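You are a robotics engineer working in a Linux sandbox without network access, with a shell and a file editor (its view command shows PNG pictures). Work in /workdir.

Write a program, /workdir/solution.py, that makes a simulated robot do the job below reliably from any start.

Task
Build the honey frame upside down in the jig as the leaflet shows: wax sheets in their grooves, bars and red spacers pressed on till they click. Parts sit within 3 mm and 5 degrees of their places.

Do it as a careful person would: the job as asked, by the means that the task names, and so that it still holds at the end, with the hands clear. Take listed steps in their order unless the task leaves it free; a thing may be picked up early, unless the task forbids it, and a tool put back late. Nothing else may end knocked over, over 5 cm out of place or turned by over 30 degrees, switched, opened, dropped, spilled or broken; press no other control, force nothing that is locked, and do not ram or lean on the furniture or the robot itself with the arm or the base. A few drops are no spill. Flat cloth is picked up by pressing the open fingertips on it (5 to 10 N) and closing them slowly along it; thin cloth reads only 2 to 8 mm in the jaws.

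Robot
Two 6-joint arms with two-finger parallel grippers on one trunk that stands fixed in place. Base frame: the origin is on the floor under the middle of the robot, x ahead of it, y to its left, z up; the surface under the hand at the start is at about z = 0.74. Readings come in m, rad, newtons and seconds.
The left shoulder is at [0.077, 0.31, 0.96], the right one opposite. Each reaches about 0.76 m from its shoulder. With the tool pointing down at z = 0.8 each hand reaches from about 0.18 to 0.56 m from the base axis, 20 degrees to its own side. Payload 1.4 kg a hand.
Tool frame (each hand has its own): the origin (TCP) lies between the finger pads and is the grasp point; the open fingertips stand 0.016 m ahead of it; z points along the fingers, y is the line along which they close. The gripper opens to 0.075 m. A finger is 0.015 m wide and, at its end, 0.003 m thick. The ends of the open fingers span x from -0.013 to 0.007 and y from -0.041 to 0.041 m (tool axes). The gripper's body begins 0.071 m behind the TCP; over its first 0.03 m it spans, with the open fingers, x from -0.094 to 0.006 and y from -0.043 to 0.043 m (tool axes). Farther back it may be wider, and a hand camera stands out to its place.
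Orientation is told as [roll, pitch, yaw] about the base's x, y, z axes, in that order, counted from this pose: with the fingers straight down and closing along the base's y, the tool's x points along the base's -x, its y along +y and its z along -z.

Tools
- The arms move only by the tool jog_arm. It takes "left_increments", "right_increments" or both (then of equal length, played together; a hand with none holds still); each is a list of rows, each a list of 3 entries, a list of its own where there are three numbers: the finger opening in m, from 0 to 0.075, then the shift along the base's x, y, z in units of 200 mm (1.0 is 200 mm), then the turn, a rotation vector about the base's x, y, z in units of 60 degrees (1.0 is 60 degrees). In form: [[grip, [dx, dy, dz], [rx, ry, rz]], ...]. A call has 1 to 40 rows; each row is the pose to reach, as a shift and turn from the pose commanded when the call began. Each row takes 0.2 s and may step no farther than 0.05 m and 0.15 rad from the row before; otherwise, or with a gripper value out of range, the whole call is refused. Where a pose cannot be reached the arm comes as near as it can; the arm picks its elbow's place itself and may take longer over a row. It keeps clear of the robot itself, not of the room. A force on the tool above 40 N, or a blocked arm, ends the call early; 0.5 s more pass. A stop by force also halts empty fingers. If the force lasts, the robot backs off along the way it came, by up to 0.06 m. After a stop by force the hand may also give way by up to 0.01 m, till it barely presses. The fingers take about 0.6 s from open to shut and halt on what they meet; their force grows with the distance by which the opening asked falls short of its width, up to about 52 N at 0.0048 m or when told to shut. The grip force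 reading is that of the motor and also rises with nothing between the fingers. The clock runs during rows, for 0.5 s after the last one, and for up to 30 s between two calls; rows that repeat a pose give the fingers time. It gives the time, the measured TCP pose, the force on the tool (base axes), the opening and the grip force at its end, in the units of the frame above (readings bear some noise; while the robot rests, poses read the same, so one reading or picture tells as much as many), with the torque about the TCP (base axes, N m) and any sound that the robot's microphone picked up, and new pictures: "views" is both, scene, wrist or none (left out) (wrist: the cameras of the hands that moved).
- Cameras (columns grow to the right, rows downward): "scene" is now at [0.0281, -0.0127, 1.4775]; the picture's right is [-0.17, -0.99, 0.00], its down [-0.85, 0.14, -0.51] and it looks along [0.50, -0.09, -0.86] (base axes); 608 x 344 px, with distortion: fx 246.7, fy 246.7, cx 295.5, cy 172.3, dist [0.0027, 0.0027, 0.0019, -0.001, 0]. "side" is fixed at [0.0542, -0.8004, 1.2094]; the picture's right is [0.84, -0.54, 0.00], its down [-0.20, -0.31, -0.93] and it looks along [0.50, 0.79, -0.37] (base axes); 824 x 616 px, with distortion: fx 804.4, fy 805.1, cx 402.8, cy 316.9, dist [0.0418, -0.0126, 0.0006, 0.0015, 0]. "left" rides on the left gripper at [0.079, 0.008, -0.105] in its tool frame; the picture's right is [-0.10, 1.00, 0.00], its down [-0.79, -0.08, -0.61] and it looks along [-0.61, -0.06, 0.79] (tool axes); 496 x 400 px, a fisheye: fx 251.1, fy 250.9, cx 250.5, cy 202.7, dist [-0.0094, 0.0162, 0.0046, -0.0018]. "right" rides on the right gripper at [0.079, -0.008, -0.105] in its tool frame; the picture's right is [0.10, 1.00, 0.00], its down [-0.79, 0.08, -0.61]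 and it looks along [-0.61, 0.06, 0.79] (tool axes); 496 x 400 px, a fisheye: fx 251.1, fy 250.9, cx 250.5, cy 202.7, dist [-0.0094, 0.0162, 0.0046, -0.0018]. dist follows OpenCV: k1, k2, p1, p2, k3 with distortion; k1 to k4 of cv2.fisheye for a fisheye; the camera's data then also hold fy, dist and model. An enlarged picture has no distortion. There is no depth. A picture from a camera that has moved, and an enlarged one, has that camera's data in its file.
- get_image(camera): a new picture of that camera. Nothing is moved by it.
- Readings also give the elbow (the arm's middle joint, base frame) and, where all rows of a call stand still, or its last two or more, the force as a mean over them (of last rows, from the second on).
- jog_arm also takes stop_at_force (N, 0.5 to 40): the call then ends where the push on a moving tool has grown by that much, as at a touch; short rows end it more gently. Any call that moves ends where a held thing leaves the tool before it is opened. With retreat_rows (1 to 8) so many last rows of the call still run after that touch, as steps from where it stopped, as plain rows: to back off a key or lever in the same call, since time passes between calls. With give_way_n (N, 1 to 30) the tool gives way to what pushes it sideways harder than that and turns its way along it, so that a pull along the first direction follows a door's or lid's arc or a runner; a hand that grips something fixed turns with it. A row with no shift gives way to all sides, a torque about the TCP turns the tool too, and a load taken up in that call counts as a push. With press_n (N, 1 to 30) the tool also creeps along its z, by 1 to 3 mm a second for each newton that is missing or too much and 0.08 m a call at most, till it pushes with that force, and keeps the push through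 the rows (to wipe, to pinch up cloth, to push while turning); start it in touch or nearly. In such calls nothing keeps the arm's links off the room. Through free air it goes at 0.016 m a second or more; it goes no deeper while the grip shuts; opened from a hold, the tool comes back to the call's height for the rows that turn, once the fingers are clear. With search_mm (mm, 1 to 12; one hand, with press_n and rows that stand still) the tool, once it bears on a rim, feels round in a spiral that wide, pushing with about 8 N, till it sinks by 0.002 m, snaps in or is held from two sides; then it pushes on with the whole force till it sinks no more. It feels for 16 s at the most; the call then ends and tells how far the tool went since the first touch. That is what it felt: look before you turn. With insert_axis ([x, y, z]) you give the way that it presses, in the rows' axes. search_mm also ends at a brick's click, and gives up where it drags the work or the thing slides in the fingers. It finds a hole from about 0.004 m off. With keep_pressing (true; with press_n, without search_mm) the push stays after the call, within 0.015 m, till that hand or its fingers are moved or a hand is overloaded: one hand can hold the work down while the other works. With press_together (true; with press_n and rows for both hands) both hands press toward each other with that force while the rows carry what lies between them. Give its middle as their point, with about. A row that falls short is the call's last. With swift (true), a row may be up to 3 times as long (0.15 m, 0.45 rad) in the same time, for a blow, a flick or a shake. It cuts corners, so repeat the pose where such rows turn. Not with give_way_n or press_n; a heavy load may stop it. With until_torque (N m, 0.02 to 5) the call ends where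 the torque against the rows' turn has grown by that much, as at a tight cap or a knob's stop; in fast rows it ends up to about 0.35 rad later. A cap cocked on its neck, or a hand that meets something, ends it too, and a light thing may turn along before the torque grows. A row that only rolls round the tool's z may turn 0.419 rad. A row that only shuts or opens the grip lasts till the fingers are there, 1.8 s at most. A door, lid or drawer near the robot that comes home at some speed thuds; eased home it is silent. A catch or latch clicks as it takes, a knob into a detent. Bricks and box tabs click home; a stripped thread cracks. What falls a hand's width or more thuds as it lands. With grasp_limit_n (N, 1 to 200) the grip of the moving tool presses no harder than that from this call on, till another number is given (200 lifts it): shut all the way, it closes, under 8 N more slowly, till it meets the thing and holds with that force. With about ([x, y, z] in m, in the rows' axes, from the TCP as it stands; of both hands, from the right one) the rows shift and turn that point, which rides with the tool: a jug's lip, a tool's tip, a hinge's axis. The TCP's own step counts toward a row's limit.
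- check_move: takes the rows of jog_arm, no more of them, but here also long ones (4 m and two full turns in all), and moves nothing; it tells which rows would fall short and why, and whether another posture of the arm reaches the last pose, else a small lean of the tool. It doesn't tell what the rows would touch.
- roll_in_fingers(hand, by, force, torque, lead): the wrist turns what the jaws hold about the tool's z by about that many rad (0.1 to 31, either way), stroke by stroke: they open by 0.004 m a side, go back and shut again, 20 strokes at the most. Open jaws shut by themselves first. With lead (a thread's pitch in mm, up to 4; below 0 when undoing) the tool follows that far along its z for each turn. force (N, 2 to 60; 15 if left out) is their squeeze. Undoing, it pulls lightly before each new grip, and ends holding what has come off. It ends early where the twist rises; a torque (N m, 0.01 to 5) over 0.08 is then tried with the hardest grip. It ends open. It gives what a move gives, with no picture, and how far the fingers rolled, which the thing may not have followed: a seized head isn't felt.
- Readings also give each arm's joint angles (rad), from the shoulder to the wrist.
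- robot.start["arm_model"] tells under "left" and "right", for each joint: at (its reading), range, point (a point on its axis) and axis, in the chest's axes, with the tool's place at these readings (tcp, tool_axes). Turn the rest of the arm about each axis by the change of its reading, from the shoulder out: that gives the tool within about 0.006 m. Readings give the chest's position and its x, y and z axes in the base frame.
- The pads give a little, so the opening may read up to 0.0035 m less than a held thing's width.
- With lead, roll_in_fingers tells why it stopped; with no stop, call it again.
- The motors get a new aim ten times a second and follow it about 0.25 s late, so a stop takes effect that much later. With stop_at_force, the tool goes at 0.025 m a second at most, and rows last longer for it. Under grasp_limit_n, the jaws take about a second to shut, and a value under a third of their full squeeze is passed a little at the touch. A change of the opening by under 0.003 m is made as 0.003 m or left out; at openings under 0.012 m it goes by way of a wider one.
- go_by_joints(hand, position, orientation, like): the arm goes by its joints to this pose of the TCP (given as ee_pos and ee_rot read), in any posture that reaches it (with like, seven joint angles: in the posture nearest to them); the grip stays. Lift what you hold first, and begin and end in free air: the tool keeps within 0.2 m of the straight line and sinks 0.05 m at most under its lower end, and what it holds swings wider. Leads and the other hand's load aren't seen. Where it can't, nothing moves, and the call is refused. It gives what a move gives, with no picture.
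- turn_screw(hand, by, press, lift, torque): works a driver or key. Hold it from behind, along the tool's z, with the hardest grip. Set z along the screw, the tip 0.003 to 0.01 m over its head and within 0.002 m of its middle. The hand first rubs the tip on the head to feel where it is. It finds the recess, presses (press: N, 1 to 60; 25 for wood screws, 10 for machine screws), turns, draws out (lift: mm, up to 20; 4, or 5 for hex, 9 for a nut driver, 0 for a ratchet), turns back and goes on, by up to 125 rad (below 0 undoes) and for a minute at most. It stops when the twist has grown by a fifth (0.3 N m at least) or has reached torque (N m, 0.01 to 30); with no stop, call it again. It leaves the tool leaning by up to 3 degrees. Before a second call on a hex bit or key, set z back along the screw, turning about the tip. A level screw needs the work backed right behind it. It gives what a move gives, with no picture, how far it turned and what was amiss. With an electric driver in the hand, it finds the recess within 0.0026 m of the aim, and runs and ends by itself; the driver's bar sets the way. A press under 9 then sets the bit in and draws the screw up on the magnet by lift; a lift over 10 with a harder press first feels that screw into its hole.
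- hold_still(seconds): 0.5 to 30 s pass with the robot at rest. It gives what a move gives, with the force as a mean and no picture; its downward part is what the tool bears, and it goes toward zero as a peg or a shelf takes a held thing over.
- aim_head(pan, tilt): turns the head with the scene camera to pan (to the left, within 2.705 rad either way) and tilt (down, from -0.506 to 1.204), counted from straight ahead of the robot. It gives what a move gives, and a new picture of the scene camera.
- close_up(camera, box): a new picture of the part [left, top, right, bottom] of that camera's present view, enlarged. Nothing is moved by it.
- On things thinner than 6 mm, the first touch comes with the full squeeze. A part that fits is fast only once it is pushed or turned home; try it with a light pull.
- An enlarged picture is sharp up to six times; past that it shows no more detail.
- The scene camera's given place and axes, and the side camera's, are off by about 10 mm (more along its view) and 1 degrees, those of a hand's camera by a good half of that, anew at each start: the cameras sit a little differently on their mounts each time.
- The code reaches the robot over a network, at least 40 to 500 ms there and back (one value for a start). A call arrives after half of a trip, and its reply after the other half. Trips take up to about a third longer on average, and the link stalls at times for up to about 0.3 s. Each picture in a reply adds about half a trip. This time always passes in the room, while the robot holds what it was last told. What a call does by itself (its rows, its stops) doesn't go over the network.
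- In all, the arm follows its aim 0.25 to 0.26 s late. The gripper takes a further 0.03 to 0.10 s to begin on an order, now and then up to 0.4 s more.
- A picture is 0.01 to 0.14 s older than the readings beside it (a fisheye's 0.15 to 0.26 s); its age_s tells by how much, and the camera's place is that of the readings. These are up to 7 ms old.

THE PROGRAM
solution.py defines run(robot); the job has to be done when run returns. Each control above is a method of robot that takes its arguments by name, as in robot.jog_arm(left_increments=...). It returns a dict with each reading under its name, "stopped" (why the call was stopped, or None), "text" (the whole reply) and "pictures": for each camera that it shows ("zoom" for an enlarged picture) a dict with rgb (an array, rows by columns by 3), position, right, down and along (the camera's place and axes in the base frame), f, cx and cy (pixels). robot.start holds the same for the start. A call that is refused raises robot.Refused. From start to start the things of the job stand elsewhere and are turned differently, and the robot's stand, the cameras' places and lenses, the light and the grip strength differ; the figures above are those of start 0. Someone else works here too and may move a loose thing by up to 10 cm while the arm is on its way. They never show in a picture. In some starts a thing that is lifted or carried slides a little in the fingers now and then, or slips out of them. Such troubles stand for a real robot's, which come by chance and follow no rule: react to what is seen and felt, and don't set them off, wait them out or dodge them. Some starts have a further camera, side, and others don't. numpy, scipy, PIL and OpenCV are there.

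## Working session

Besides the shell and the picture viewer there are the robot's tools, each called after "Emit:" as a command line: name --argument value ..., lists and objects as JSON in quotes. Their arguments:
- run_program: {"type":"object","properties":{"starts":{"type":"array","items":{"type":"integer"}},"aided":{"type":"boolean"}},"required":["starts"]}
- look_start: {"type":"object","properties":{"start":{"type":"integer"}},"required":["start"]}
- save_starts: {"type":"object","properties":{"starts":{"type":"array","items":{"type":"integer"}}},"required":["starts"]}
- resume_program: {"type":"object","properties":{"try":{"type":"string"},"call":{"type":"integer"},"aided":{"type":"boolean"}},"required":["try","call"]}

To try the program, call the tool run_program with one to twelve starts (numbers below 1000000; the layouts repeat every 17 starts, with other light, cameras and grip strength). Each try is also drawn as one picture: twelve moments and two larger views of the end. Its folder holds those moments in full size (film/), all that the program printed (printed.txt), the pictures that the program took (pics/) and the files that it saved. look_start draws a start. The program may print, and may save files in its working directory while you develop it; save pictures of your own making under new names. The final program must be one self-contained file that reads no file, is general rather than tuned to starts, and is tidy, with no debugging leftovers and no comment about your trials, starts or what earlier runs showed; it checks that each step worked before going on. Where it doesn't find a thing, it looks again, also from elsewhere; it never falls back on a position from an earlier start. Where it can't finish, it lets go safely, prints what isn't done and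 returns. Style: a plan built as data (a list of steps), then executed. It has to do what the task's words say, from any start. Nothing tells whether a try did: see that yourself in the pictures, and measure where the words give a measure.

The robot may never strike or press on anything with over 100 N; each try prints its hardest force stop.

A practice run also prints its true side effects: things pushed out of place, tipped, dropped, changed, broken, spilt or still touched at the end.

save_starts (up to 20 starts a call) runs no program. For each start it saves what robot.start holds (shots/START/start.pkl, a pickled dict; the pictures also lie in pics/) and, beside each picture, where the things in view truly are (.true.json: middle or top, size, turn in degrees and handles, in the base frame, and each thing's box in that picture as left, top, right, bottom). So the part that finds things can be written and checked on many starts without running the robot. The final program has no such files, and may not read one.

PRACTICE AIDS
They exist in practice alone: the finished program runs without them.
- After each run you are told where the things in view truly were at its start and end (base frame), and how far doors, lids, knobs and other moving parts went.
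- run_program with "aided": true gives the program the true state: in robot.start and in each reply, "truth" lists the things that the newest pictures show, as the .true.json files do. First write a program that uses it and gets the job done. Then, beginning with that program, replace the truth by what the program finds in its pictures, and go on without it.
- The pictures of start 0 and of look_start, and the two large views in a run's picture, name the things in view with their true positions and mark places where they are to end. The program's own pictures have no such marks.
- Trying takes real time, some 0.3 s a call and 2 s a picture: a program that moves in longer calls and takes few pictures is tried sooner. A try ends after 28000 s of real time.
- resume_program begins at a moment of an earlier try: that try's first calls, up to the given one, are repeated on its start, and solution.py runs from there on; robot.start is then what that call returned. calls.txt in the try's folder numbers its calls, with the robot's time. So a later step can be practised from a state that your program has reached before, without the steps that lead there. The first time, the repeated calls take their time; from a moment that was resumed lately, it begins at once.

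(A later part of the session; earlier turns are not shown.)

```bash
cd /workdir && cat src/f_arm.py
```

```text
# ---------------------------------------------------------------- cameras and arms

class Trouble(Exception):
    """Something did not go as planned."""


class Blocked(Trouble):
    """A move was ended early."""


def heard(reply, *sounds):
    """How often these sounds were heard in a call."""
    return sum(line.count(sound) for line in reply["text"].splitlines() if line.startswith("heard") for sound in sounds)


class Sighted:
    """A camera whose true pose follows from errors that are learnt from its pictures."""

    def __init__(self, robot, name, sizes):
        self.robot, self.name = robot, name
        self.errors, self.cover = np.zeros(len(sizes)), np.diag(sizes ** 2)
        self.whole = View(robot.start["pictures"][name])
        self.lens = np.eye(4)

    def mount(self, errors):
        raise NotImplementedError

    def carried(self):
        return []

    def eye(self):
        return self.mount(self.errors) @ self.lens

    def close_up(self, spot, span):
        """An enlarged picture of all within span of spot, or None if spot is out of view."""
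        self.whole.T = self.eye()
        (uv,), (inside,) = self.whole.project(spot)
        if not inside:
            return None
        half = np.clip(span / np.linalg.norm(spot - self.whole.T[:3, 3]) * self.whole.f[0], 30, 170)
        uv = np.clip(uv, half, self.whole.size - half)
        return self.enlarged(np.r_[uv - half, uv + half])

    def enlarged(self, frame):
        reply = self.robot.close_up(camera=self.name, box=[round(float(v), 1) for v in frame])
        return View(reply["pictures"]["zoom"], self.eye())

    def slopes(self):
        T = self.mount(self.errors)
        return np.array([gap(T, self.mount(self.errors + e)) for e in np.eye(len(self.errors)) * 1e-5]).T * 1e5

    def freedom(self, views, mm=0.3):
        """How the camera may be off, if it has strayed by some mm since it was last fitted."""
        B, cover = self.slopes(), self.cover.copy()
        cover[-6:, -6:] += np.diag(doubt(mm, 0.14 * mm) ** 2)
        freedom = Freedom(views + self.carried(), self.mount(self.errors)[:3, 3], np.linalg.cholesky(B @ cover @ B.T))
        freedom.cover = cover
        return freedom

    def learn(self, freedom):
        """Takes over the pose that a fit has found."""
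        B, before = self.slopes(), freedom.basis @ freedom.basis.T
        gain = freedom.cover @ B.T @ np.linalg.inv(before)
        found = freedom.motion @ self.mount(self.errors)
        for _ in range(3):
            self.errors = self.errors + gain @ gap(self.mount(self.errors), found)
        self.cover = freedom.cover - 0.97 * gain @ (before - freedom.spread) @ gain.T


class Head(Sighted):
    def __init__(self, robot):
        super().__init__(robot, "scene", doubt(11, 1.1))

    def aim(self, pan, tilt):
        reply = self.robot.aim_head(pan=pan, tilt=tilt)
        self.whole = View(reply["pictures"]["scene"])
        return reply

    def mount(self, errors):
        return self.whole.told @ screw(errors, np.zeros(3))


ARM_ERRORS = np.r_[vec(1, 1, 1, 3.2, 2.2, 3.5) * DEG,         # of the joints' zeros
                   doubt((16, 12, 2), (0.2, 0.2, 1.2)),       # of the shoulder's place beside the jig
                   doubt(1, 0.4),                             # of the gripper on the wrist
                   doubt(1.5, 0.25)]                          # of the present posture alone
FRICTION = vec(3.5, 14, 6, 4, 6.5, 6) * 1e-3
TREMOR = vec(11, 26, 17, 16, 16, 16) * 1e-3
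WIDE_OPEN = 0.075
PAD = 0.01    # how far ahead of the tool's origin a part is gripped


class Arm(Sighted):
    """One arm. Joint angles are meant as the motors read them, poses as they truly are."""

    def __init__(self, robot, name, side):
        super().__init__(robot, name, ARM_ERRORS)
        self.side = side
        self.fingers = {k: Body("finger", FINGERS[k]) for k in BOTH}
        self.palm = Body("palm", PALM)
        self.links = [Body("link", pieces) for pieces in LINKS]
        self.held, self.clasp, self.clicks, self.leaning = None, 0.0, 0, False
        self.grip = self.first_grip = None    # the held part's pose in the tool's frame, now and as it was taken up
        self.q = self.aim = joints_for(side, self.told(robot.start))
        self.strain = np.zeros(6)             # how far the aim leads the joints in order to push
        self.sag = np.zeros(6)                # and how far to make up for their weight
        self.lens = inverse(self.told(robot.start)) @ self.whole.told
        self.read(robot.start)
        self.opening = min(self.width, WIDE_OPEN)

    def told(self, reply):
        turned = Rotation.from_euler("xyz", reply[self.name + "_ee_rot"]).as_matrix()
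        return pose(reply[self.name + "_ee_pos"], turned @ DOWN)

    def read(self, reply):
        q = joints_for(self.side, self.told(reply))
        kept = np.r_[np.ones(18), np.full(6, np.exp(-np.linalg.norm(q - self.q) / 0.8))]
        self.errors = self.errors * kept
        self.cover = self.cover * np.outer(kept, kept) + np.diag((1 - kept ** 2) * ARM_ERRORS ** 2)
        self.reply, self.q, self.width = reply, q, reply[self.name + "_gripper_width"]
        self.clicks += heard(reply, "snap", "click") - heard(reply, "pop")
        self.arrange()

    def tool(self, q, errors=None):
        errors = self.errors if errors is None else errors
        shoulder, wrist = self.ends(errors)
        return shoulder @ chain(self.side, q + errors[:6])[0] @ wrist

    def ends(self, errors):
        return screw(errors[6:12], vec(0.06, 0.3 * self.side, 0.96)), screw(errors[12:18] + errors[18:], np.zeros(3))

    def joints(self, T):
        shoulder, wrist = self.ends(self.errors)
        return joints_for(self.side, inverse(shoulder) @ T @ inverse(wrist)) - self.errors[:6]

    def slack(self, T):
        """How far the joints stay from their ends at tool poses, both as they read and as they truly are."""
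        return np.minimum(slack(self.joints(T)), slack(joints_for(self.side, T)))

    def placed_links(self, q):
        return self.ends(self.errors)[0] @ link_poses(self.side, q + self.errors[:6])

    def mount(self, errors):
        return self.tool(self.q, errors)

    def carried(self):
        return [*self.fingers.values(), self.palm] + [self.held] * (self.held is not None)

    def learn(self, freedom):
        super().learn(freedom)
        if self.held:
            self.grip = inverse(self.tool(self.q)) @ self.held.T
        self.arrange()

    def arrange(self):
        """Puts the models of the hand, the links and what is held where the arm now is."""
        self.T = self.palm.T = self.tool(self.q)
        for k, finger in self.fingers.items():
            finger.T = self.T @ pose(Y * k * self.width / 2)
        for link, T in zip(self.links, self.placed_links(self.q)):
            link.T = T
        if self.held:
            self.held.T = self.T @ self.grip

    def clearance(self, room, q, opening=None, laden=False, enough=0.04, grace=0.0):
        """How far the arm stays from the room and from its own shoulder; if laden, with what it holds."""
        T, links = self.tool(q), link_balls(self.placed_links(q))
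        hand = hand_balls(T, max(self.width, self.opening) if opening is None else opening, grace)
        least = min(room.clearance(hand, enough), room.clearance(links[4:], enough), apart(hand, links[:5]))
        if laden and self.held:
            load = self.held.balls(T @ self.grip)
            least = min(least, room.clearance(load, enough), apart(load, links))
        return least

    def bulk(self, q):
        return np.vstack([hand_balls(self.tool(q), self.width), link_balls(self.placed_links(q))])

    def holding(self):
        return self.opening == 0 and self.width > max(0.5 * MM, self.clasp - 6 * MM)

    def purchase(self):
        """How deep the fingertips reach into the outline of what they hold."""
        points, (low, high) = apply(inverse(self.grip), FINGER_POINTS * (1, 0, 1)), self.held.bounds
        return np.minimum(points - low, high - points)[:, np.abs(self.grip[1, :3]) < 0.7].min(1).max()

    def miss(self, T, height=0.3):
        """How far the hand, or the foot of what it holds, is from where it would be at pose T; height counts less."""
        points = apply(self.grip, self.held.feet) if self.held else np.zeros((1, 3))
        return np.linalg.norm((apply(self.T, points) - apply(T, points)) * (1, 1, height), axis=1).max()

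    def send(self, aims, **options):
        """Plays joint aims, one a row."""
        aims = list(np.clip(aims, *LIMITS.T))
        while aims:
            start, aim, rows, last = chain(self.side, self.aim)[0], self.aim, [], np.zeros(6)
            while aims and len(rows) < 40 and np.linalg.norm(last[3:]) < 2:
                step = gap(start, chain(self.side, aims[0])[0])
                if np.linalg.norm((step - last)[:3]) > 0.048 or np.linalg.norm((step - last)[3:]) > 0.145:
                    aims.insert(0, (aim + aims[0]) / 2)
                    continue
                rows.append([float(self.opening), (step[:3] / 0.2).tolist(), (step[3:] / (60 * DEG)).tolist()])
                aim, last = aims.pop(0), step
            reply = self.robot.jog_arm(**{self.name + "_increments": rows}, **options)
            self.aim = aim
            self.read(reply)
            if reply["stopped"] or "out of reach" in reply["text"]:
                self.aim_here()
                raise Blocked(f"the {self.name} arm was stopped: {reply['stopped'] or 'out of reach'}")
            leant, self.leaning = self.leaning, "leant on" in reply["text"]
            if self.leaning and not leant:
                raise Blocked(f"the {self.name} arm has met something")

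    def aim_here(self):
        """Has the motors aim at where the arm is, so that their aim is known."""
        self.aim, self.strain, self.sag = self.q, np.zeros(6), np.zeros(6)
        position, angles, like = (list(self.reply[self.name + key]) for key in ("_ee_pos", "_ee_rot", "_joint angles"))
        with contextlib.suppress(self.robot.Refused):
            self.read(self.robot.go_by_joints(hand=self.name, position=position, orientation=angles, like=like))

    def set_opening(self, opening, **options):
        self.opening = opening
        self.send([self.aim] * 3, **options)

    def travel(self, postures):
        """Goes through free air by way of the postures, and halts for a moment in each."""
        aims, start, self.strain, self.sag = [], self.aim, np.zeros(6), 0.6 * self.sag
        for end in postures:
            count = int(np.linalg.norm((end - start) * (1.6, 1.6, 1.3, 1, 1, 1)) / (0.07 if self.held else 0.1)) + 2
            lead = self.sag + FRICTION * np.tanh((end - start) / 0.03)
            shares = 0.5 - 0.5 * np.cos(np.pi * np.minimum(np.arange(1, count + 2) / count, 1))
            aims += [start + (end - start) * share + lead for share in shares]
            start = end
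        self.send(aims)

    def steady(self, T, tolerance=1.2 * MM, tries=3, height=0.3):
        """Comes to rest at a near pose; a fading tremor frees the joints from their friction."""
        q, self.strain = self.joints(T), np.zeros(6)
        for _ in range(tries):
            self.send([q + self.sag + TREMOR * (-1) ** k * max(1 - k / 14, 0) for k in range(15)])
            self.sag = np.clip(self.sag + 0.6 * (q - self.q), -TREMOR, TREMOR)
            if self.miss(T, height) < tolerance:
                break
        if self.miss(T, height) > tolerance + 2.5 * MM:
            self.aim_here()

    def withdraw(self, shift):
        """Moves straight off by at least that shift; where the arm falls short, it aims farther."""
        goal = aim = shifted(self.T, shift)
        for _ in range(3):
            self.slide(aim, 0.025, tremor=0.6, linger=3, anyhow=True)
            aim = shifted(aim, (goal - self.T)[:3, 3])
            if (goal - self.T)[:3, 3] @ unit(shift) < 5 * MM or self.slack(aim) < 0:
                break

    def might(self, q, point):
        """The hardest that the arm can push down at a point in posture q."""
        return LEAD / softness(self.side, q + self.errors[:6], point)

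    def slide(self, T, speed=0.02, tremor=0.0, force=(0, 0, 0), point=None, linger=2, anyhow=False):
        """Goes in a straight line and adds a force at point, which the soft joints make by aiming beyond it."""
        way = gap(self.T, T)
        count = int(max(np.linalg.norm(way[:3]), 0.15 * np.linalg.norm(way[3:])) / (0.2 * speed)) + 2
        poses = np.array([between(self.T, T, k / count) for k in range(count + 1)])
        path, slacks = self.joints(poses), self.slack(poses)
        if slacks.min() < min(slacks[0], 0) - 0.03 and not anyhow:
            raise Trouble(f"the {self.name} arm cannot go straight there")
        torques = jacobian(self.side, path[-1] + self.errors[:6], point)[:3].T @ force
        before, self.strain = self.strain, torques / STIFFNESS
        linger += int(np.abs(self.strain - before).max() / 0.03)
        drag = FRICTION * np.tanh(np.diff(path, axis=0) * count / 0.008) * (1 - 0.5 * min(tremor, 1))
        aims = np.pad(path[1:] + drag + self.sag, ((0, linger), (0, 0)), mode="edge")
        left = np.arange(len(aims))[::-1, None]
        aims += self.strain + (before - self.strain) * np.maximum(left - 2, 0) / max(len(aims) - 2, 1)
        self.send(aims + tremor * TREMOR * (-1) ** left * np.minimum(left / 3, 1))
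```

```bash
cd /workdir && cat src/i_hold.py
```

```text
# ---------------------------------------------------------------- choosing how to hold a part

@dataclass(eq=False)
class Berth:
    """A pose in which a part lies or is to lie, and how high it has to be lifted to be free there."""
    T: np.ndarray
    entry: float
    final: bool = False
    aloft: bool = False          # it goes from one hand to the other here
    taker: np.ndarray = None     # the room which that other hand needs


@dataclass(eq=False)
class Hold:
    arm: Arm
    tool: np.ndarray     # the tool's pose in the part's frame
    width: float         # 0 if the shut fingers only push on it
    cost: float


def gape(width):
    """How far the fingers are open as they go for a hold of that width."""
    return width + 0.022 if width else 0.0


DETOUR = 1.1    # the price of changing the hold on the way
REGRIP = 1.2    # the price of having to take hold anew to press a part home
REPEAT = 0.5    # the price of going for a part in a way that has been tried before


class Holds:
    """Many ways to hold a part that lies at T, as tool poses in its frame, with a width and a price for each.

    The pads may meet it askew; once lifted it lies flat against them, and the tool has the settled pose.
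    """

    def __init__(self, part, T, skewed=True):
        up, options = T[2, :3], []
        skews = [(0, 0)] + skewed * {RED: [(twist, 0) for twist in both_ways(10, 20)], SIDE: [], WAX: []}.get(
            part.kind, [(0, skew) for skew in both_ways(6, 11, 15, 18, 21, 24, 27)])
        angles = np.array([(*skew, lean) for skew in skews for lean in range(-95, 96, 5)]) * DEG
        for (point, axis, width), sign in itertools.product(part.kind.holds, BOTH):
            if abs(axis @ up) > 0.72:
                continue
            close = sign * axis
            down = unit(close * (close @ up) - up)
            tools, settled = np.tile(pose(vec(*point) * MM), (2, len(angles), 1, 1))
            square = np.c_[np.cross(close, down), close, down]
            for poses, turns in ((tools, angles), (settled, angles * Z)):
                poses[:, :3, :3] = square @ Rotation.from_euler("ZXY", turns).as_matrix()
            tips = np.array([(x, y * (width / 2 + 2), 16 - PAD / MM, 1000) for x in (-4.1, 7) for y in BOTH]) * MM
            rise = np.maximum(TABLE_Z + 1.5 * MM - ((T @ tools)[:, 2] @ tips.T).min(1), 0)[:, None] * up
            tools[:, :3, 3] += rise
            settled[:, :3, 3] += rise
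            options.append((tools @ pose(-Z * PAD), settled @ pose(-Z * PAD), np.full(len(angles), width * MM),
                            1.5 * np.abs(angles[:, :2]).sum(1) + 12 * angles[:, 1] ** 4 + 0.1 * angles[:, 2] ** 2))
        self.tools, self.settled, self.widths, self.prices = map(np.concatenate, zip(*options))
        self.pads = (self.tools @ (0, 0, PAD, 1))[:, :3]

    def reach(self, arm, source, berth):
        """For each hold, the price of reaching it at the source and at the berth."""
        return (tightness(arm, source.T @ self.tools, source),
                np.min([tightness(arm, berth.T @ twin @ self.settled, berth) for twin in TWINS], axis=0))


class Pokes:
    """Many ways to set the shut fingertips on a spot of a part's upper side, in the form of Holds."""

    def __init__(self, part, spot):
        tools = aimed(spot, range(0, 360, 20), (5, 15, 25, 35), range(0, 360, 20), 0.0) @ place(-1.5, 0, -16)
        tools[:, 2, 3] += np.abs(tools[:, 2, :2]) @ vec(5.5, 2.8) * MM
        self.tools = self.settled = inverse(part.T) @ tools
        self.widths, self.prices = np.zeros(len(tools)), 1 + tools[:, 2, 2]


def holds_between(part, source, berth):
    if source.aloft:
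        holds = Holds(part, berth.T, skewed=False)
        holds.prices += 4 * (part.bounds[1][2] - holds.pads[:, 2])
    else:
        holds = Holds(part, source.T)
    holds.prices += 2 * np.linalg.norm(np.cross(holds.pads - part.centre, source.T[2, :3]), axis=1)
    return holds


def tightness(arm, T, berth):
    """The price of tool poses for being near the joints' ends, in a berth and above it; fine work needs more room."""
    least = np.minimum(arm.slack(T), arm.slack(shifted(T, Z * (berth.entry + 0.012))))
    lack = np.maximum((0.27 if berth.final or berth.aloft else 0.17) - least, 0)
    return np.where(least < 0.03, np.inf, 16 * lack ** 2 + 6 * np.maximum(lack - 0.11, 0))


def nearness(free):
    return np.inf if free < 4 * MM else 60 * max(0.009 - free, 0)


def crowding(arm, room, T, opening, load):
    """The price of a tool pose for being near things, for a low camera, and for bringing the links near the load."""
    q, camera = arm.joints(T), placed(T, CAMERA_BALLS)
    free = min(arm.clearance(room, q, opening, enough=0.02, grace=8 * MM),
               apart(load, link_balls(arm.placed_links(q))) - 0.02)
    return nearness(free) + 30 * max(TABLE_Z + 0.02 - (camera[:, 2] - camera[:, 3]).min(), 0)


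def weakness(arm, T, point, newtons):
    """The price of pushing down at a point with the tool at T, which the soft wrist joints may not manage."""
    effort = newtons / arm.might(arm.joints(T), point)
    return 0.35 * effort + 5 * max(effort - 0.85, 0)


def letting_go(arm, room, part, tool, width, berth):
    """The price of the best way to bring a part so held into a berth, and the pose in which it is then let go."""
    best = np.inf, None
    for twin in TWINS:
        end = berth.T @ twin
        price = tightness(arm, end @ tool, berth)
        if berth.final and part.kind.presses and price < best[0]:
            price += min(weakness(arm, end @ tool, apply(end @ tool, Z * PAD), part.kind.newtons), REGRIP)
        if berth.taker is not None and price < best[0]:
            price += nearness(apart(hand_balls(end @ tool, width + 0.014), berth.taker) - 0.012)
        for short in np.arange(0, 0.071 if part.kind is WAX and berth.final else 0.001, 0.01):
            if price + 8 * short < best[0]:
                T = shifted(end, Z * short)
                cost = price + 8 * short + crowding(arm, room, T @ tool, width + 0.012, part.balls(T))
                best = min(best, (cost, T), key=lambda option: option[0])
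    return best


def cheapest(cell, arms, part, T, holds, bounds, sequel, limit=np.inf):
    """The hold on a part at T that costs least with what follows.

    bounds(arm) gives the cost of reaching each hold, and one that its sequel cannot beat.
    """
    itself, best = Room([Body("part", part.pieces)]), None
    for arm in arms:
        room, (first, least) = cell.room(arm, without=[part], alone=True), bounds(arm)
        first = first + holds.prices
        for k in np.argsort(first + least)[:800]:
            tool, width = holds.tools[k], holds.widths[k]
            if first[k] + least[k] >= limit:
                break
            if itself.clearance(placed(tool, HAND_BALLS), floor=-np.inf) < 0.012:
                continue
            repeats = sum(taker is arm and np.linalg.norm(gap(U, T @ tool) * (1, 1, 1, 0.05, 0.05, 0.05)) < 0.018
                          for taker, U in part.tried)
            cost = first[k] + crowding(arm, room, T @ tool, gape(width), part.balls(T)) + REPEAT * repeats
            cost += sequel(arm, holds.settled[k], width) if cost + least[k] < limit else np.inf
            if cost < limit:
                best, limit = Hold(arm, tool, width, cost), cost
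    return best


def hold_to_carry(cell, arms, part, source, berth, limit=np.inf):
    """The best hold by which one of the arms takes the part from the source (None: its hand) to the berth, or None."""
    rooms = {arm: cell.room(arm, without=[part], alone=True) for arm in arms}
    for room in rooms.values():
        room.balls = None

    def sequel(arm, tool, width):
        return letting_go(arm, rooms[arm], part, tool, width, berth)[0]

    if source is None:
        arm = cell.holder(part)
        cost = sequel(arm, inverse(arm.grip), arm.width) if arm in arms else np.inf
        return Hold(arm, inverse(arm.grip), arm.width, cost) if cost < limit else None
    holds = holds_between(part, source, berth)
    return cheapest(cell, arms, part, source.T, holds, lambda arm: holds.reach(arm, source, berth), sequel, limit)


def hold_to_press(cell, part, point, poke):
    """The best way to push a point of the part down, holding it or with shut fingers, or None."""
    holds = Pokes(part, apply(part.T, point)) if poke else Holds(part, part.T, skewed=False)
    seat = Berth(part.T, 0.01, final=True)
    if not poke:
        holds.prices += 12 * np.linalg.norm((holds.pads - point)[:, :2], axis=1)

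    def bounds(arm):
        return tightness(arm, part.T @ holds.tools, seat), np.zeros(len(holds.tools))

    def sequel(arm, tool, _):
        return 2 * weakness(arm, part.T @ tool, apply(part.T @ tool, Z * PAD), part.kind.newtons)

    return cheapest(cell, cell.arms, part, part.T, holds, bounds, sequel)


def room_around(cell, part):
    return Room([TRUNK, cell.bench] + [other for other in cell.parts if other is not part])


def hold_to_drag(cell, part):
    """The best way to set the shut fingertips on a part, or None, and the shift that then takes it into the open."""
    room, middle, lying = room_around(cell, part), part.middle(), Berth(part.T, 0.01)

    def merit(shift):
        free = [room.clearance(part.balls(shifted(part.T, shift * share)), floor=-np.inf) for share in (0.3, 0.6, 1)]
        return 3 * min(free) + free[-1] - 0.2 * np.linalg.norm((middle + shift - 0.42 * X) * (1, 0.3, 0))

    shift = max((turn(Z * angle * DEG) @ X * 0.04 for angle in range(0, 360, 30)), key=merit)
    holds = Pokes(part, middle + Z * (np.abs(part.T[2, :3]) @ part.size) / 2)
    end, rooms = shifted(part.T, shift), {arm: cell.room(arm, without=[part], alone=True) for arm in cell.arms}

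    def bounds(arm):
        return tightness(arm, part.T @ holds.tools, lying), tightness(arm, end @ holds.tools, lying)

    def sequel(arm, tool, width):
        return tightness(arm, end @ tool, lying) + crowding(arm, rooms[arm], end @ tool, width, part.balls(end))

    return cheapest(cell, cell.arms, part, part.T, holds, bounds, sequel), shift


def where_it_lies(cell, part):
    room = room_around(cell, part)
    for rise in np.arange(0.008, 0.141, 0.004):
        if room.clearance(part.balls(shifted(part.T, Z * rise))) > 3 * MM:
            break
    return Berth(part.T, rise)


def stops_for(cell, part):
    """Berths on the free table before the jig, and in the air above it; a tumbled part may be turned anyhow."""
    spots = [apply(cell.bench.T, (x, y, 0)) for x in (-0.09, -0.13) for y in np.arange(-0.3, 0.31, 0.06)]
    if part.tumbled():
        lying = [(DICE.choice(spots), turn(Z * DICE.uniform(-np.pi, np.pi)) @ DICE.choice(part.kind.attitudes()))
                 for _ in range(150 * (part.kind is not WAX))]
        aloft = [(DICE.uniform((0.32, -0.08, 0.87), (0.36 + part.radius / 2, 0.08, 1.0)), R)
                 for R in Rotation.from_quat(DICE.normal(size=(150 * (part.kind is not RED), 4))).as_matrix()]
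    else:
        yaws = {RED: range(0, 180, 30), TOP: (0,), BOTTOM: (0,)}.get(part.kind, ())
        lying = itertools.product(spots, [cell.bench.T[:3, :3] @ turn(Z * yaw * DEG) for yaw in yaws])
        middles = [vec(0.34, y, z) for y in (-0.07, 0, 0.07) for z in (0.87, 0.93)] * (part.kind in (SIDE, WAX))
        aloft = itertools.product(middles, [turn(Z * yaw * DEG) @ turn(lean * 30 * DEG)
                                            for yaw in range(0, 180, 45) for lean in (0 * X, *both_ways(X, Y))])
    room, stops = room_around(cell, part), []
    for spot, R in lying:
        T = pose(spot + Z * (np.abs(R[2]) @ part.size) / 2 - R @ part.centre, R)
        if room.clearance(part.balls(T), floor=-np.inf) > 0.035 and cell.table.bare(apply(T, part.rim)):
            stops.append(Berth(T, 0.004))
    for middle, R in aloft:
        T = pose(middle - R @ part.centre, R)
        if room.clearance(part.balls(T)) > 0.03:
            stops.append(Berth(T, 0.0, aloft=True))
    return stops


def least_costs(cell, part, source, berth):
    """For each arm, a cost that no hold from source to berth can beat."""
    if source is None:
        return np.array([0 if arm.held is part else np.inf for arm in cell.arms])
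    holds = holds_between(part, source, berth)
    return np.array([(holds.prices + sum(holds.reach(arm, source, berth))).min() for arm in cell.arms])


def next_leg(cell, part, source, seat):
    """Where to take the part next on its way to its seat, and by which hold; it changes hands between if that helps."""
    hold = hold_to_carry(cell, cell.arms, part, source, seat)
    best, limit, relays = (seat, hold), hold.cost - DETOUR if hold else 6.0, []
    for stop in stops_for(cell, part) if limit > 0 else ():
        first, onward = least_costs(cell, part, source, stop), least_costs(cell, part, stop, seat)
        relays += [(first[i] + onward[j], first[i], stop, cell.arms[i], cell.arms[j])
                   for i, j in itertools.product((0, 1), (0, 1)) if i != j or not stop.aloft]
    for rank, (least, least_first, stop, giver, taker) in enumerate(sorted(relays, key=lambda option: option[0])):
        if least + (0.02 * rank if best[1] else 0) >= limit:
            break
        onward = hold_to_carry(cell, [taker], part, stop, seat, limit - least_first)
        if onward and stop.aloft:
            stop = Berth(stop.T, 0.0, aloft=True, taker=hand_balls(stop.T @ onward.tool, gape(onward.width)))
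        first = onward and hold_to_carry(cell, [giver], part, source, stop, limit - onward.cost)
        if first:
            best, limit = (stop, first), first.cost + onward.cost - 0.15
    return best if best[1] else refuge(cell, part, source)


def refuge(cell, part, source=None):
    """Where a part can best be left, and by which hold, or None for both.

    That is the free table; what is in the hand may also go back where it was taken, or be let go a little too high.
    """
    berths, best = [stop for stop in stops_for(cell, part) if not stop.aloft], (None, None)
    berths += [part.source] * bool(part.source and not source)
    for rise in (0,) if source else (0, 0.008, 0.016):
        for berth in [Berth(shifted(berth.T, Z * rise), berth.entry) for berth in berths]:
            hold = hold_to_carry(cell, cell.arms, part, source, berth, best[1].cost - 0.05 if best[1] else np.inf)
            best = (berth, hold) if hold else best
        if best[1]:
            break
    return best
```

```bash
cd /workdir && cat src/j_work.py
```

```text
# ---------------------------------------------------------------- handling parts

SWERVE = 4.2 * MM    # how far a part may stray sideways as it goes in


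class Hands(Cell):
    """Takes parts up, sets them down and presses them home."""

    def expect(self, part, cameras, basis):
        """Looks at a part, which counts as lost if it is not there, and tells how well it was found."""
        rating = self.watch(part, cameras, basis)
        if not rating:
            part.lost = not (self.holder(part) or part.seated)
            part.mirages += [part.T] * part.lost
            raise Trouble(f"the {part.name} is not seen where it should be")
        return rating

    def expect_held(self, arm, cameras, wide=1.0, settling=np.zeros(3)):
        if not arm.holding():
            raise Trouble(f"the {arm.held.name} has left the fingers")
        sliding = turned(arm.T, doubt((2, 0.8, 2), (1, 2, 1)) * wide)
        self.expect(arm.held, cameras, np.c_[sliding, np.r_[0, 0, 0, settling]])

    def look_again(self, part, arm):
        """Seeks a loose part anew, since it may have been shifted or lie otherwise than it seemed to."""
        if part.long:
            lengthwise = [part.T @ place(0, y, 0) for y in (0, *both_ways(20, 40, 60, 80, 100))]
            self.find(part, self.head, self.table_view(), lengthwise)
        else:
            self.find(part, arm, arm.enlarged((90, 40, 410, 330)), [part.T] * (not part.tumbled()))

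    def way_out(self, arm, part, T):
        """The best straight shift that takes the open hand from pose T clear of the part."""
        itself, room, best = Room([part]), self.room(arm, without=[part]), (-np.inf, None)
        for way in (Z, unit(Z - T[:3, 2]), -T[:3, 2], unit(Z - 0.4 * T[:3, 2]), unit(Z + 0.3 * T[:3, 2])):
            far = 0.025
            while far < 0.15 and itself.clearance(hand_balls(shifted(T, way * far), 0.0)) < 0.014:
                far += 0.005
            path = np.array([shifted(T, way * d) for d in np.linspace(0.005, far, 6)])
            free = np.array([min(arm.clearance(room, arm.joints(U), arm.opening, enough=0.015, grace=8 * MM),
                                 itself.clearance(hand_balls(U, arm.opening), floor=-np.inf) + 5 * MM) for U in path])
            merit = free.min() + free.mean() - 0.1 * far + 0.3 * min(arm.slack(path).min() - 0.05, 0)
            best = max(best, (merit, way * far), key=lambda option: option[0])
        return best[1]

    def approach(self, part, hold):
        """Takes the hand to just before a hold by sight; gives the tool's pose in that hold."""
        arm = hold.arm
        part.tried.append((arm, part.T @ hold.tool))
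        self.make_way(arm)
        arm.opening = gape(hold.width)
        back = self.way_out(arm, part, part.T @ hold.tool)
        planned = shifted(part.T @ hold.tool, back)
        self.go_near(arm, planned)
        for mm in (3, 1, 1, 1):
            rating = self.expect(part, [arm, self.head], self.doubt_about(part, mm))
            unsure = mm > 1 if part.tumbled() else rating < 0.45 and part.kind not in (SIDE, WAX)
            if unsure and not (part.seated or self.holder(part)):
                self.look_again(part, arm)
            hover = shifted(part.T @ hold.tool, back)
            if np.linalg.norm(gap(planned, hover) / doubt(25, 20)) > 1:
                raise Trouble(f"the {part.name} has been moved")
            miss = arm.miss(hover, 0.6)
            if miss > 0.012:
                arm.slide(hover, 0.04, tremor=0.5, linger=3)
            elif miss > 3 * MM:
                arm.steady(hover, 3 * MM, 2)
            if miss < 8 * MM:
                break
        return part.T @ hold.tool

    def grasp(self, part, hold):
        arm, T = hold.arm, self.approach(part, hold)
        grounded = part.kind is not RED and hand_balls(T, hold.width)[:, 2].min() < TABLE_Z + 4 * MM
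        near = shifted(T, Z * 4 * MM * grounded)
        arm.slide(near, 0.03)
        arm.steady(near, 1.5 * MM, 4, 0.2 if grounded else 0.6)
        if arm.miss(near) > 4 * MM:
            raise Trouble(f"the hand does not get to the {part.name}")
        if grounded:    # the fingertips rest on the table as they shut, to get as much of a low bar as they can
            for arm.opening in (hold.width + 0.014, hold.width + 0.008):
                arm.slide(T, force=-4.5 * Z, tremor=1.0, linger=7)
        arm.set_opening(0.0, grasp_limit_n=40)
        if not max(hold.width - 0.004, 0.6 * MM) < arm.width < hold.width + 0.006:
            raise Trouble(f"the {part.name} is not between the fingers")
        arm.held, arm.clasp = part, arm.width
        arm.grip = arm.first_grip = inverse(arm.T) @ part.T

    def let_go(self, arm):
        """Opens the hand and draws it away from what is nearest."""
        part = arm.held or min(self.parts, key=lambda near: Room([near]).distances(arm.T[None, :3, 3]).min())
        arm.held = None
        arm.set_opening(min(max(arm.width + 0.014, arm.opening), WIDE_OPEN))
        arm.withdraw(self.way_out(arm, part, arm.T))

    def bring(self, arm, T, speed=0.008, point=(0, 0, 0), **options):
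        """Slides the held part to pose T."""
        arm.slide(T @ inverse(arm.grip), speed, point=apply(T, point), **options)

    def lift(self, arm, entry):
        """Lifts the held part free, upon which it lies flat against the pads; sets it back if it hangs by an edge."""
        part = arm.held
        part.source = Berth(part.T, entry)
        arm.withdraw(Z * (entry + 0.012))
        normal = arm.grip[:3, np.abs(arm.grip[1, :3]).argmax()]
        settling = np.cross(normal * np.sign(normal[1]), Y)
        arm.grip = arm.first_grip = screw(np.r_[0, 0, 0, 0.75 * settling], Z * PAD) @ arm.grip
        arm.arrange()
        self.expect_held(arm, [arm, self.head], 1.5, 0.3 * arm.T[:3, :3] @ settling)
        if arm.purchase() < 2.5 * MM and len(part.tried) < 3:
            self.sink(arm, part.source.T, entry)
            self.let_go(arm)
            raise Trouble(f"the {part.name} has slid in the fingers")

    def end_pose(self, arm, berth):
        end = letting_go(arm, self.room(arm, alone=True), arm.held, inverse(arm.grip), arm.width, berth)[1]
        if end is None:
            raise Trouble(f"the {arm.held.name} cannot be brought there as it is held")
        return end

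    def hand_over(self, giver, meeting, seat):
        """Passes the held part to the other hand, which takes it as the seat needs."""
        part, T = giver.held, self.end_pose(giver, meeting) @ inverse(giver.grip)
        self.go_near(giver, T)
        giver.slide(T, 0.04)
        self.expect_held(giver, [giver, self.head])
        hold = hold_to_carry(self, [self.other(giver)], part, Berth(part.T, 0.0, aloft=True), seat)
        if hold is None:
            raise Trouble(f"the other hand cannot take the {part.name} over")
        self.grasp(part, hold)
        self.let_go(giver)
        self.expect_held(hold.arm, [*self.arms, self.head])

    def line_up(self, arm, target, cameras, tolerance):
        """Brings the held part to the target pose by sight; tells whether it got there."""
        for wide in (1.0, 0.5, 0.3, 0.3, 0.3):
            self.expect_held(arm, cameras, wide)
            T = target @ inverse(arm.grip)
            miss = arm.miss(T)
            if miss < tolerance:
                break
            if arm.miss(T, 1) > 0.022:
                arm.slide(shifted(T, Z * 0.01), 0.03, tremor=0.5, linger=3)
            else:
                arm.steady(T, tolerance)
            if max(miss, arm.miss(T)) < 2 * tolerance and wide < 1:
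                break
        return arm.miss(T) < tolerance + 1.5 * MM

    def notch(self, arm, hover, end, wall):
        """Sets a side bar's leaning foot on its notch, slides it to the wall and rights it; tells if it caught."""
        for T, force, tremor in ((shifted(hover, -Z * 7 * MM), -1.1 * Z, 0.7),
                                 (shifted(hover, (4 * wall - 8 * Z) * MM), 0.5 * wall - 1.2 * Z, 0.5),
                                 (shifted(end, Z * 9 * MM), 0.3 * wall - 0.6 * Z, 0.7)):
            self.bring(arm, T, tremor=tremor, force=force, linger=4)
            if (arm.held.T - end)[:3, 3] @ wall > 4 * MM or abs((arm.held.T - end)[:3, 3] @ end[:3, 0]) > SWERVE:
                return False
        return True

    def sink(self, arm, end, entry):
        """Feels the held part down towards the pose end, pushing a little where it sticks; gives the height left.

        It goes no farther once the part swerves, since that would drag along what is under it.
        """
        height = lowest = arm.held.T[2, 3] - end[2, 3]
        newtons = 0.0
        while height > MM and newtons < 3:
            step = min(0.002 if newtons else 0.02 if 0.022 < height < entry - 0.026 else 0.005, height)
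            lower = shifted(end, Z * (height - step))
            self.bring(arm, lower, 0.008 + step / 3, tremor=0.7, force=-newtons * Z, linger=4)
            *swerve, height = (arm.held.T - end)[:3, 3]
            if np.hypot(*swerve) > SWERVE:
                break
            newtons = 0.0 if lowest - height > max(0.3 * step, MM) else newtons + (1.2 if height > 2.5 * MM else 3)
            lowest = min(lowest, height)
        return height

    def put(self, arm, berth):
        """Brings the held part into a berth and keeps hold of it; gives the cameras that look on."""
        part, end = arm.held, self.end_pose(arm, berth)
        entry = berth.entry - (end - berth.T)[2, 3]
        hover = shifted(end, Z * (entry + 0.005))
        notched, tight = part.kind is SIDE and berth.final, berth.final or part.kind in (SIDE, WAX)
        wall = self.bench.T[:3, 1] * (1 if apply(inverse(self.bench.T), end[:3, 3])[1] < -0.05 else -1)
        if notched:
            hover = screw(np.r_[-wall * 4 * MM, np.cross(Z, wall) * 5 * DEG], hover[:3, 3] + wall * 4.5 * MM) @ hover
        self.go_near(arm, shifted(hover, Z * 0.012) @ inverse(arm.grip))
        stroke = [arm.joints(between(hover, end, share) @ inverse(arm.grip)) for share in (0, 0.5, 1)]
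        points = apply(shifted(end, Z * entry), part.feet)
        if part.long:    # the other hand looks at the half on its own side
            points = np.vstack([points[(points - points.mean(0))[:, 1] * arm.side < 0], points.mean(0)])
        cameras, other = [arm, self.head], self.other(arm)
        for attempt, aside in enumerate(np.outer((0, 0, 0, 1.5, -1.5), end[:3, 0] * MM)):
            above, below = shifted(hover, aside), shifted(end, aside)
            if tight and attempt % 2 == 0 and self.bring_eye(other, points, 0.13, arm.T[:3, 1], attempt > 0, stroke):
                cameras = [other, arm, self.head]
            if self.line_up(arm, above, cameras, (part.kind.play if tight else 4) * MM):
                caught = not notched or self.notch(arm, above, below, wall)
                drops_in = not tight or part.kind is TOP and attempt > 0
                if caught and self.sink(arm, below, entry) < (12 if drops_in else 4) * MM:
                    return cameras
                arm.withdraw(Z * max(above[2, 3] - part.T[2, 3] + 0.004, 0.004))
        raise Trouble(f"the {part.name} does not go in")

    def touch(self, part, hold, newtons):
        """Sets the shut fingertips on a part; gives the tool's pose."""
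        arm, T = hold.arm, self.approach(part, hold)
        arm.slide(shifted(T, Z * 5 * MM), 0.03)
        arm.steady(shifted(T, Z * 5 * MM), 1.5 * MM)
        arm.slide(T, tremor=0.7, force=-newtons * Z, linger=4)
        return T

    def drag(self, part):
        """Draws a part that no hand can take into the open with the shut fingertips."""
        hold, shift = hold_to_drag(self, part)
        if hold is None:
            raise Trouble(f"no hand gets at the {part.name}")
        arm, T = hold.arm, self.touch(part, hold, 3)
        start = arm.T
        arm.slide(shifted(T, shift), 0.015, tremor=0.6, force=unit(shift) - 3 * Z, linger=4)
        part.T = shifted(part.T, (arm.T - start)[:3, 3] * (1, 1, 0))
        arm.withdraw(self.way_out(arm, part, arm.T))
        self.expect(part, [arm, self.head], self.doubt_about(part, 6))

    def press(self, arm, part):
        """Pushes down on the part, harder and harder, till it clicks."""
        self.make_way(arm)
        T, point, before = arm.T, apply(arm.T, Z * PAD), self.clicks()
        most = min(arm.might(arm.q, point), part.kind.newtons + 8)
        pushes = [(newtons, 0.4) for newtons in (7, *np.arange(13, most - 1.5, 4), most)] + [(most, 1.0)]
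        with contextlib.suppress(Blocked):
            for newtons, tremor in pushes:
                if self.clicks() <= before:
                    arm.slide(T, 0.008, tremor, -Z * newtons, point, linger=3)
        part.snapped |= self.clicks() > before
        eased = shifted(T, -Z * 4 * MM)    # a hand that rose again would undo it
        arm.slide(eased, 0.008, point=point, linger=4, anyhow=True)
        part.fast |= self.clicks() > before
        part.snapped |= part.fast

    def press_again(self, part, seat):
        """Goes for a part at its seat anew, in one way after another, till there is one more click."""
        before, kind = self.clicks(), part.kind
        for point, poke in [(point, True) for point in kind.pokes] + [(point, False) for point in kind.presses]:
            hold = self.clicks() <= before and hold_to_press(self, part, vec(*point) * MM, poke)
            if hold and poke:
                self.touch(part, hold, 2)
                self.press(hold.arm, part)
                hold.arm.withdraw(self.way_out(hold.arm, part, hold.arm.T))
            elif hold:
                self.grasp(part, hold)
                self.expect_held(hold.arm, [hold.arm, self.head], 0.5)
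                self.sink(hold.arm, part.nearest_twin(seat.T), seat.entry)
                self.press(hold.arm, part)
                self.let_go(hold.arm)

    def clicks(self):
        return sum(arm.clicks for arm in self.arms)
```

```bash
cd /workdir && cat src/k_plan.py src/e_room.py src/a_head.py
```

```text
# ---------------------------------------------------------------- the job

@dataclass(frozen=True)
class Step:
    title: str
    kind: Kind
    seat: tuple    # of the middle of the part's underside, in mm from that of the jig


PLAN = [
    Step("lay the top bar in the jig, groove up", TOP, (0, 0, 20)),
    Step("press on the right side bar", SIDE, (0, -173.5, 20)),
    Step("press on the middle side bar", SIDE, (0, 0, 20)),
    Step("press on the left side bar", SIDE, (0, 173.5, 20)),
    Step("slide the left wax sheet into its grooves", WAX, (0, 86.9, 32)),
    Step("slide the right wax sheet into its grooves", WAX, (0, -86.9, 32)),
    Step("press on the bottom bar", BOTTOM, (0, 0, 150)),
    Step("press on the left spacer", RED, (0, 190.3, 20.4)),
    Step("press on the right spacer", RED, (0, -190.3, 20.4)),
]
SETBACKS = 24    # how often things may go wrong before the robot gives up


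class Builder(Hands):
    """Carries out the steps of a plan, checks each, and takes stock when something goes wrong."""

    def __init__(self, robot):
        super().__init__(robot)
        self.done, self.silent = {}, []    # the part of each step done; the steps that ended without their click

    def seat(self, step):
        return Berth(self.bench.T @ place(*step.seat), step.kind.entry * MM, final=True)

    def clicks_due(self, *more):
        return sum(bool(step.kind.presses) for step in [*self.done, *more])

    def choose(self, kind, seat):
        """The part to use: one in the hand or at the seat already, else the handiest; a lost one is looked for."""
        part = min((part for part in self.parts if part.kind is kind and not part.seated),
                   key=lambda part: (not self.holder(part), part.off(seat.T)[0] > 0.03, part.lost,
                                     np.linalg.norm(part.middle() - seat.T[:3, 3] + X * 0.2)))
        if part.lost:
            self.seek(part, seat)
        return part

    def seek(self, part, seat):
        """Looks all over for a lost part, at first only for a clear sight of it."""
        likely = ([part.T] + [shifted(seat.T, Z * rise) for rise in np.arange(0, seat.entry, 0.02)]
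                  + [self.bench.T @ T for kind, T in RACKED if kind is part.kind])
        for least in (0.55, 0.35):
            if any(self.find(part, camera, view, likely, least) for camera, view in self.outlooks(part.middle())):
                return
            part.mirages.clear()
        raise Trouble(f"a {part.name} is nowhere to be seen")

    def deliver(self, part, seat):
        """Takes the part to its seat, if need be by way of the table or the other hand; gives the watching cameras."""
        for _ in range(4):
            source = None if self.holder(part) else where_it_lies(self, part)
            berth, hold = next_leg(self, part, source, seat)
            if hold is None and source:
                self.drag(part)
                continue
            if hold is None:
                break
            if source:
                self.grasp(part, hold)
                self.lift(hold.arm, source.entry)
            if berth.aloft:
                self.hand_over(hold.arm, berth, seat)
                berth = seat
            cameras = self.put(self.holder(part), berth)
            if berth is seat:
                return cameras
            self.let_go(hold.arm)
            part.T = part.nearest_twin(berth.T)
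            self.expect(part, cameras, self.doubt_about(part, 3))
        raise Trouble(f"the {part.name} cannot be brought to its place")

    def press_home(self, arm, seat):
        """Presses the held part; if it gives no click and is seen to be astray, it is lifted again."""
        self.press(arm, arm.held)
        if not arm.held.snapped:
            self.expect_held(arm, [arm, self.head])
            if not arm.held.near(seat.T, 9):
                arm.withdraw(Z * seat.entry)
                raise Trouble(f"the {arm.held.name} has not gone into its place")

    def carry_out(self, step):
        """Puts a part in its place and presses it home; its click tells that it sits, else it is checked by sight."""
        seat, cameras = self.seat(step), [self.head]
        part, pressed = self.choose(step.kind, seat), bool(step.kind.presses)
        if not part.snapped and (pressed or self.holder(part) or not part.near(seat.T, 3)):
            cameras = self.deliver(part, seat)
            if pressed:
                self.press_home(self.holder(part), seat)
        if self.holder(part):
            self.let_go(self.holder(part))
        part.T = part.nearest_twin(seat.T)
        if pressed and self.clicks() >= self.clicks_due(step):
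            part.snapped = part.fast = True
        if not part.snapped:
            self.expect(part, cameras, doubt(1.5, 1))
            if not part.near(seat.T, 6 if pressed else 3):
                raise Trouble(f"the {part.name} does not sit in its place")
            self.press_again(part, seat)
        if pressed and not part.snapped and self.silent.count(step) < 2:
            self.silent.append(step)
            raise Trouble(f"the {part.name} has not clicked")
        if step.kind is not WAX:
            part.T = part.nearest_twin(seat.T)
        part.seated, self.done[step] = True, part
        print("done:", step.title)
        self.mend(part.middle())

    def mend(self, spot, thorough=False):
        """Presses anew while a click is missing: the parts in doubt, else the others, beginning near the spot."""
        steps = sorted((step for step in self.done if step.kind.presses),
                       key=lambda step: np.linalg.norm(self.done[step].middle() - spot))
        doubtful = [step for step in steps if not self.done[step].fast]
        for step in doubtful * 2 + steps * (thorough or not doubtful):
            if self.clicks() < self.clicks_due():
                self.press_again(self.done[step], self.seat(step))
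                self.done[step].T = self.done[step].nearest_twin(self.seat(step).T)

    def clear_hands(self):
        """Notes what has left the fingers, and gets the empty hands out of the way."""
        for arm in self.arms:
            arm.set_opening(arm.opening)
            if arm.held and not arm.holding():
                part, arm.held = arm.held, None
                part.lost = not part.seated
                part.T = shifted(part.T, -Z * part.height() * part.lost)
            if arm.held and (arm.held.seated or arm.held.snapped):
                self.let_go(arm)
            if not arm.held and arm.clearance(self.room(arm, alone=True), arm.q) < 0.008 and not self.parked(arm):
                self.let_go(arm)
        for arm in self.arms * 2:
            self.park(arm)

    def fallen(self):
        """Whether the joined side bars are gone from their places, as the head and then the free hands see it."""
        bars = {part: part.T for part in self.done.values() if part.kind is SIDE and part.snapped}
        for camera in [self.head] + [arm for arm in self.arms if bars and not arm.held]:
            if camera is self.head or self.bring_eye(camera, [bar.middle() for bar in bars], 0.2):
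                for bar, T in bars.items():
                    standing, bar.T = self.watch(bar, [camera], doubt(1, 0.5)) > 0.25 and bar.near(T, 4), T
                    if standing:
                        return False
        return bool(bars)

    def inspect(self):
        """Takes back the steps whose parts are seen to have left their places; what is joined cannot have."""
        for step, part in list(self.done.items()):
            if part.snapped and self.clicks() >= self.clicks_due() or part.kind is TOP and self.clicks():
                continue
            T = part.T
            if not self.watch(part, [self.head], doubt(1.5, 1)):
                self.find(part, self.head, self.table_view(), [T])
            if part.near(self.seat(step).T, 7):
                part.T = T
            else:
                part.seated = part.snapped = part.fast = False
                del self.done[step]
                print("undone:", step.title)

    def stand_down(self):
        """Leaves what is still held where it is safe, and takes the hands away."""
        for arm in self.arms:
            with contextlib.suppress(Trouble):
                berth = arm.held and arm.holding() and refuge(self, arm.held)[0]
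                if berth:
                    self.put(arm, berth)
            with contextlib.suppress(Trouble):
                if arm.held:
                    self.sink(arm, shifted(arm.held.T, -Z * arm.held.height()), 0)
                    self.let_go(arm)
        with contextlib.suppress(Trouble):
            self.clear_hands()

    def execute(self, plan):
        for _ in range(SETBACKS):
            try:
                if self.table is None:
                    self.survey()
                self.clear_hands()
                if self.fallen():
                    print("the frame has fallen out of the jig")
                    self.done.clear()
                    break
                if not any(arm.held for arm in self.arms):
                    self.inspect()
                if len(self.done) == len(plan):
                    self.mend(self.bench.T[:3, 3], thorough=True)
                    break
                for step in plan:
                    if step not in self.done:
                        self.carry_out(step)
            except (Trouble, self.robot.Refused) as trouble:
                print("setback:", trouble)
        self.stand_down()
        for step in plan:
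            if step not in self.done:
                print("NOT DONE:", step.title)
        if self.clicks() < self.clicks_due():
            print(f"NOT DONE: {self.clicks_due() - self.clicks()} of the pressed parts did not click home")


def run(robot):
    Builder(robot).execute(PLAN)


# ---------------------------------------------------------------- keeping clear

def finger_points():
    """Points on the faces of the finger on the tool's +y side."""
    points = []
    for z in (16, 11, 5, -2, -11, -20, -29, -38, -47, -55, -62):
        back, front, inner, outer = (np.interp(-z, -FINGER_SECTIONS[:, 0], column) for column in FINGER_SECTIONS.T[1:])
        points += [(x, y, z) for x in np.linspace(back, front, int((front - back) / 10) + 2) for y in (inner, outer)]
    return np.array(points) * MM


FINGER_POINTS = finger_points()
CAMERA_BALLS = np.array([(x, y, z, 11) for x, z in ((89.4, -107.2), (97.8, -118.4), (86.6, -126.8), (78.2, -115.6))
                         for y in (-16, 0, 16)]) * MM
HAND_BALLS = np.vstack([CAMERA_BALLS, MM * np.array(
    [(x, y, -80, 17) for x in (-80, -62, -44, -26, -8) for y in (-32, -11, 11, 32)]
    + [(-44, 0, z, 39) for z in (-115, -140, -165)] + [(x, 0, -120, 10) for x in (0, 12, 24, 36, 48, 60)])])


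def placed(T, balls):
    """Balls are rows of x, y, z and radius."""
    return np.c_[apply(T, balls[:, :3]), balls[:, 3]]


def hand_balls(T, opening, grace=0.0):
    """The hand as balls; grace lifts the fingers, which may be close to what is under them."""
    finger = FINGER_POINTS + Y * opening / 2
    fingers = apply(T, np.vstack([finger, finger * (1, -1, 1)])) + Z * grace
    return np.vstack([np.c_[fingers, np.zeros(len(fingers))], placed(T, HAND_BALLS)])


LINK_BALLS = [np.array(balls) * MM for balls in (
    [(0, 0, z, r) for z, r in ((0, 60), (66, 55), (132, 55), (198, 55), (264, 65))],
    [(25, 0, 50, 60), (70, 0, 60, 50), (115, 0, 60, 46), (160, 0, 60, 45), (205, 0, 60, 44), (245, 0, 60, 42)],
    [(0, 0, 0, 42), (0, 0, 37, 40), (60, 0, 0, 38), (79, 0, 0, 38), (55, 0, 22, 36), (79, 0, 20, 36)])]


def link_balls(poses):
    """The links as balls; the first five are the upper arm."""
    return np.vstack([placed(T, balls) for T, balls in zip(poses, LINK_BALLS)])


def apart(a, b):
    return (cdist(a[:, :3], b[:, :3]) - a[:, 3:] - b[:, 3]).min()


class Room:
    """Boxes and balls to keep clear of, above the table."""

    def __init__(self, bodies, balls=None):
        boxes = [(body.T, low, high) for body in bodies for low, high in body.boxes]
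        self.axes = np.array([T[:3, :3] for T, _, _ in boxes])
        self.middles = np.array([apply(T, (low + high) / 2) for T, low, high in boxes])
        self.halves = np.array([(high - low) / 2 for _, low, high in boxes])
        self.balls = balls

    def distances(self, points, which=slice(None)):
        out = np.abs((points[None] - self.middles[which, None]) @ self.axes[which]) - self.halves[which, None]
        return np.sqrt((np.maximum(out, 0) ** 2).sum(2)) + np.minimum(out.max(2), 0)

    def clearance(self, balls, enough=0.04, floor=TABLE_Z):
        """The least distance of the balls from anything, up to enough."""
        points, radii = balls[:, :3], balls[:, 3]
        least = min(enough, (points[:, 2] - radii).min() - floor)
        middle = (points.min(0) + points.max(0)) / 2
        reach = (np.linalg.norm(points - middle, axis=1) + radii).max() + enough
        near = np.flatnonzero(self.distances(middle[None])[:, 0] < reach)
        if len(near):
            least = min(least, (self.distances(points, near) - radii).min())
        if self.balls is not None:
            near = self.balls[np.linalg.norm(self.balls[:, :3] - middle, axis=1) - self.balls[:, 3] < reach]
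            if len(near):
                least = min(least, apart(balls, near))
        return least
"""Builds a divided honey frame upside down in its jig."""
import contextlib
import itertools
from dataclasses import dataclass

import cv2
import numpy as np
from scipy.sparse.csgraph import dijkstra
from scipy.spatial import ConvexHull
from scipy.spatial.distance import cdist
from scipy.spatial.transform import Rotation

MM = 1e-3
DEG = np.pi / 180
X, Y, Z = np.eye(3)
TABLE_Z = 0.74
DICE = np.random.default_rng(0)


# ---------------------------------------------------------------- poses

def vec(*values):
    return np.array(values, float)


def unit(v):
    return v / np.maximum(np.linalg.norm(v, axis=-1, keepdims=True), 1e-12)


def turn(rotvec):
    return cv2.Rodrigues(np.asarray(rotvec, float))[0]


def turn_of(R):
    return Rotation.from_matrix(R).as_rotvec()


def pose(p=(0, 0, 0), R=None):
    T = np.eye(4)
    T[:3, 3] = p
    if R is not None:
        T[:3, :3] = R
    return T


def inverse(T):
    return pose(-T[:3, :3].T @ T[:3, 3], T[:3, :3].T)


def apply(T, points):
    return np.asarray(points, float) @ T[:3, :3].T + T[:3, 3]


def shifted(T, shift):
    return pose(shift) @ T


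def screw(twist, pivot):
    """The motion that turns by twist[3:] about pivot and shifts by twist[:3]."""
    R = turn(twist[3:])
    return pose(pivot - R @ pivot + twist[:3], R)


def gap(A, B):
    """The shift and turn that lead from pose A to pose B."""
    return np.r_[B[:3, 3] - A[:3, 3], turn_of(B[:3, :3] @ A[:3, :3].T)]


def between(A, B, part):
    return screw(gap(A, B) * part, A[:3, 3]) @ A
```

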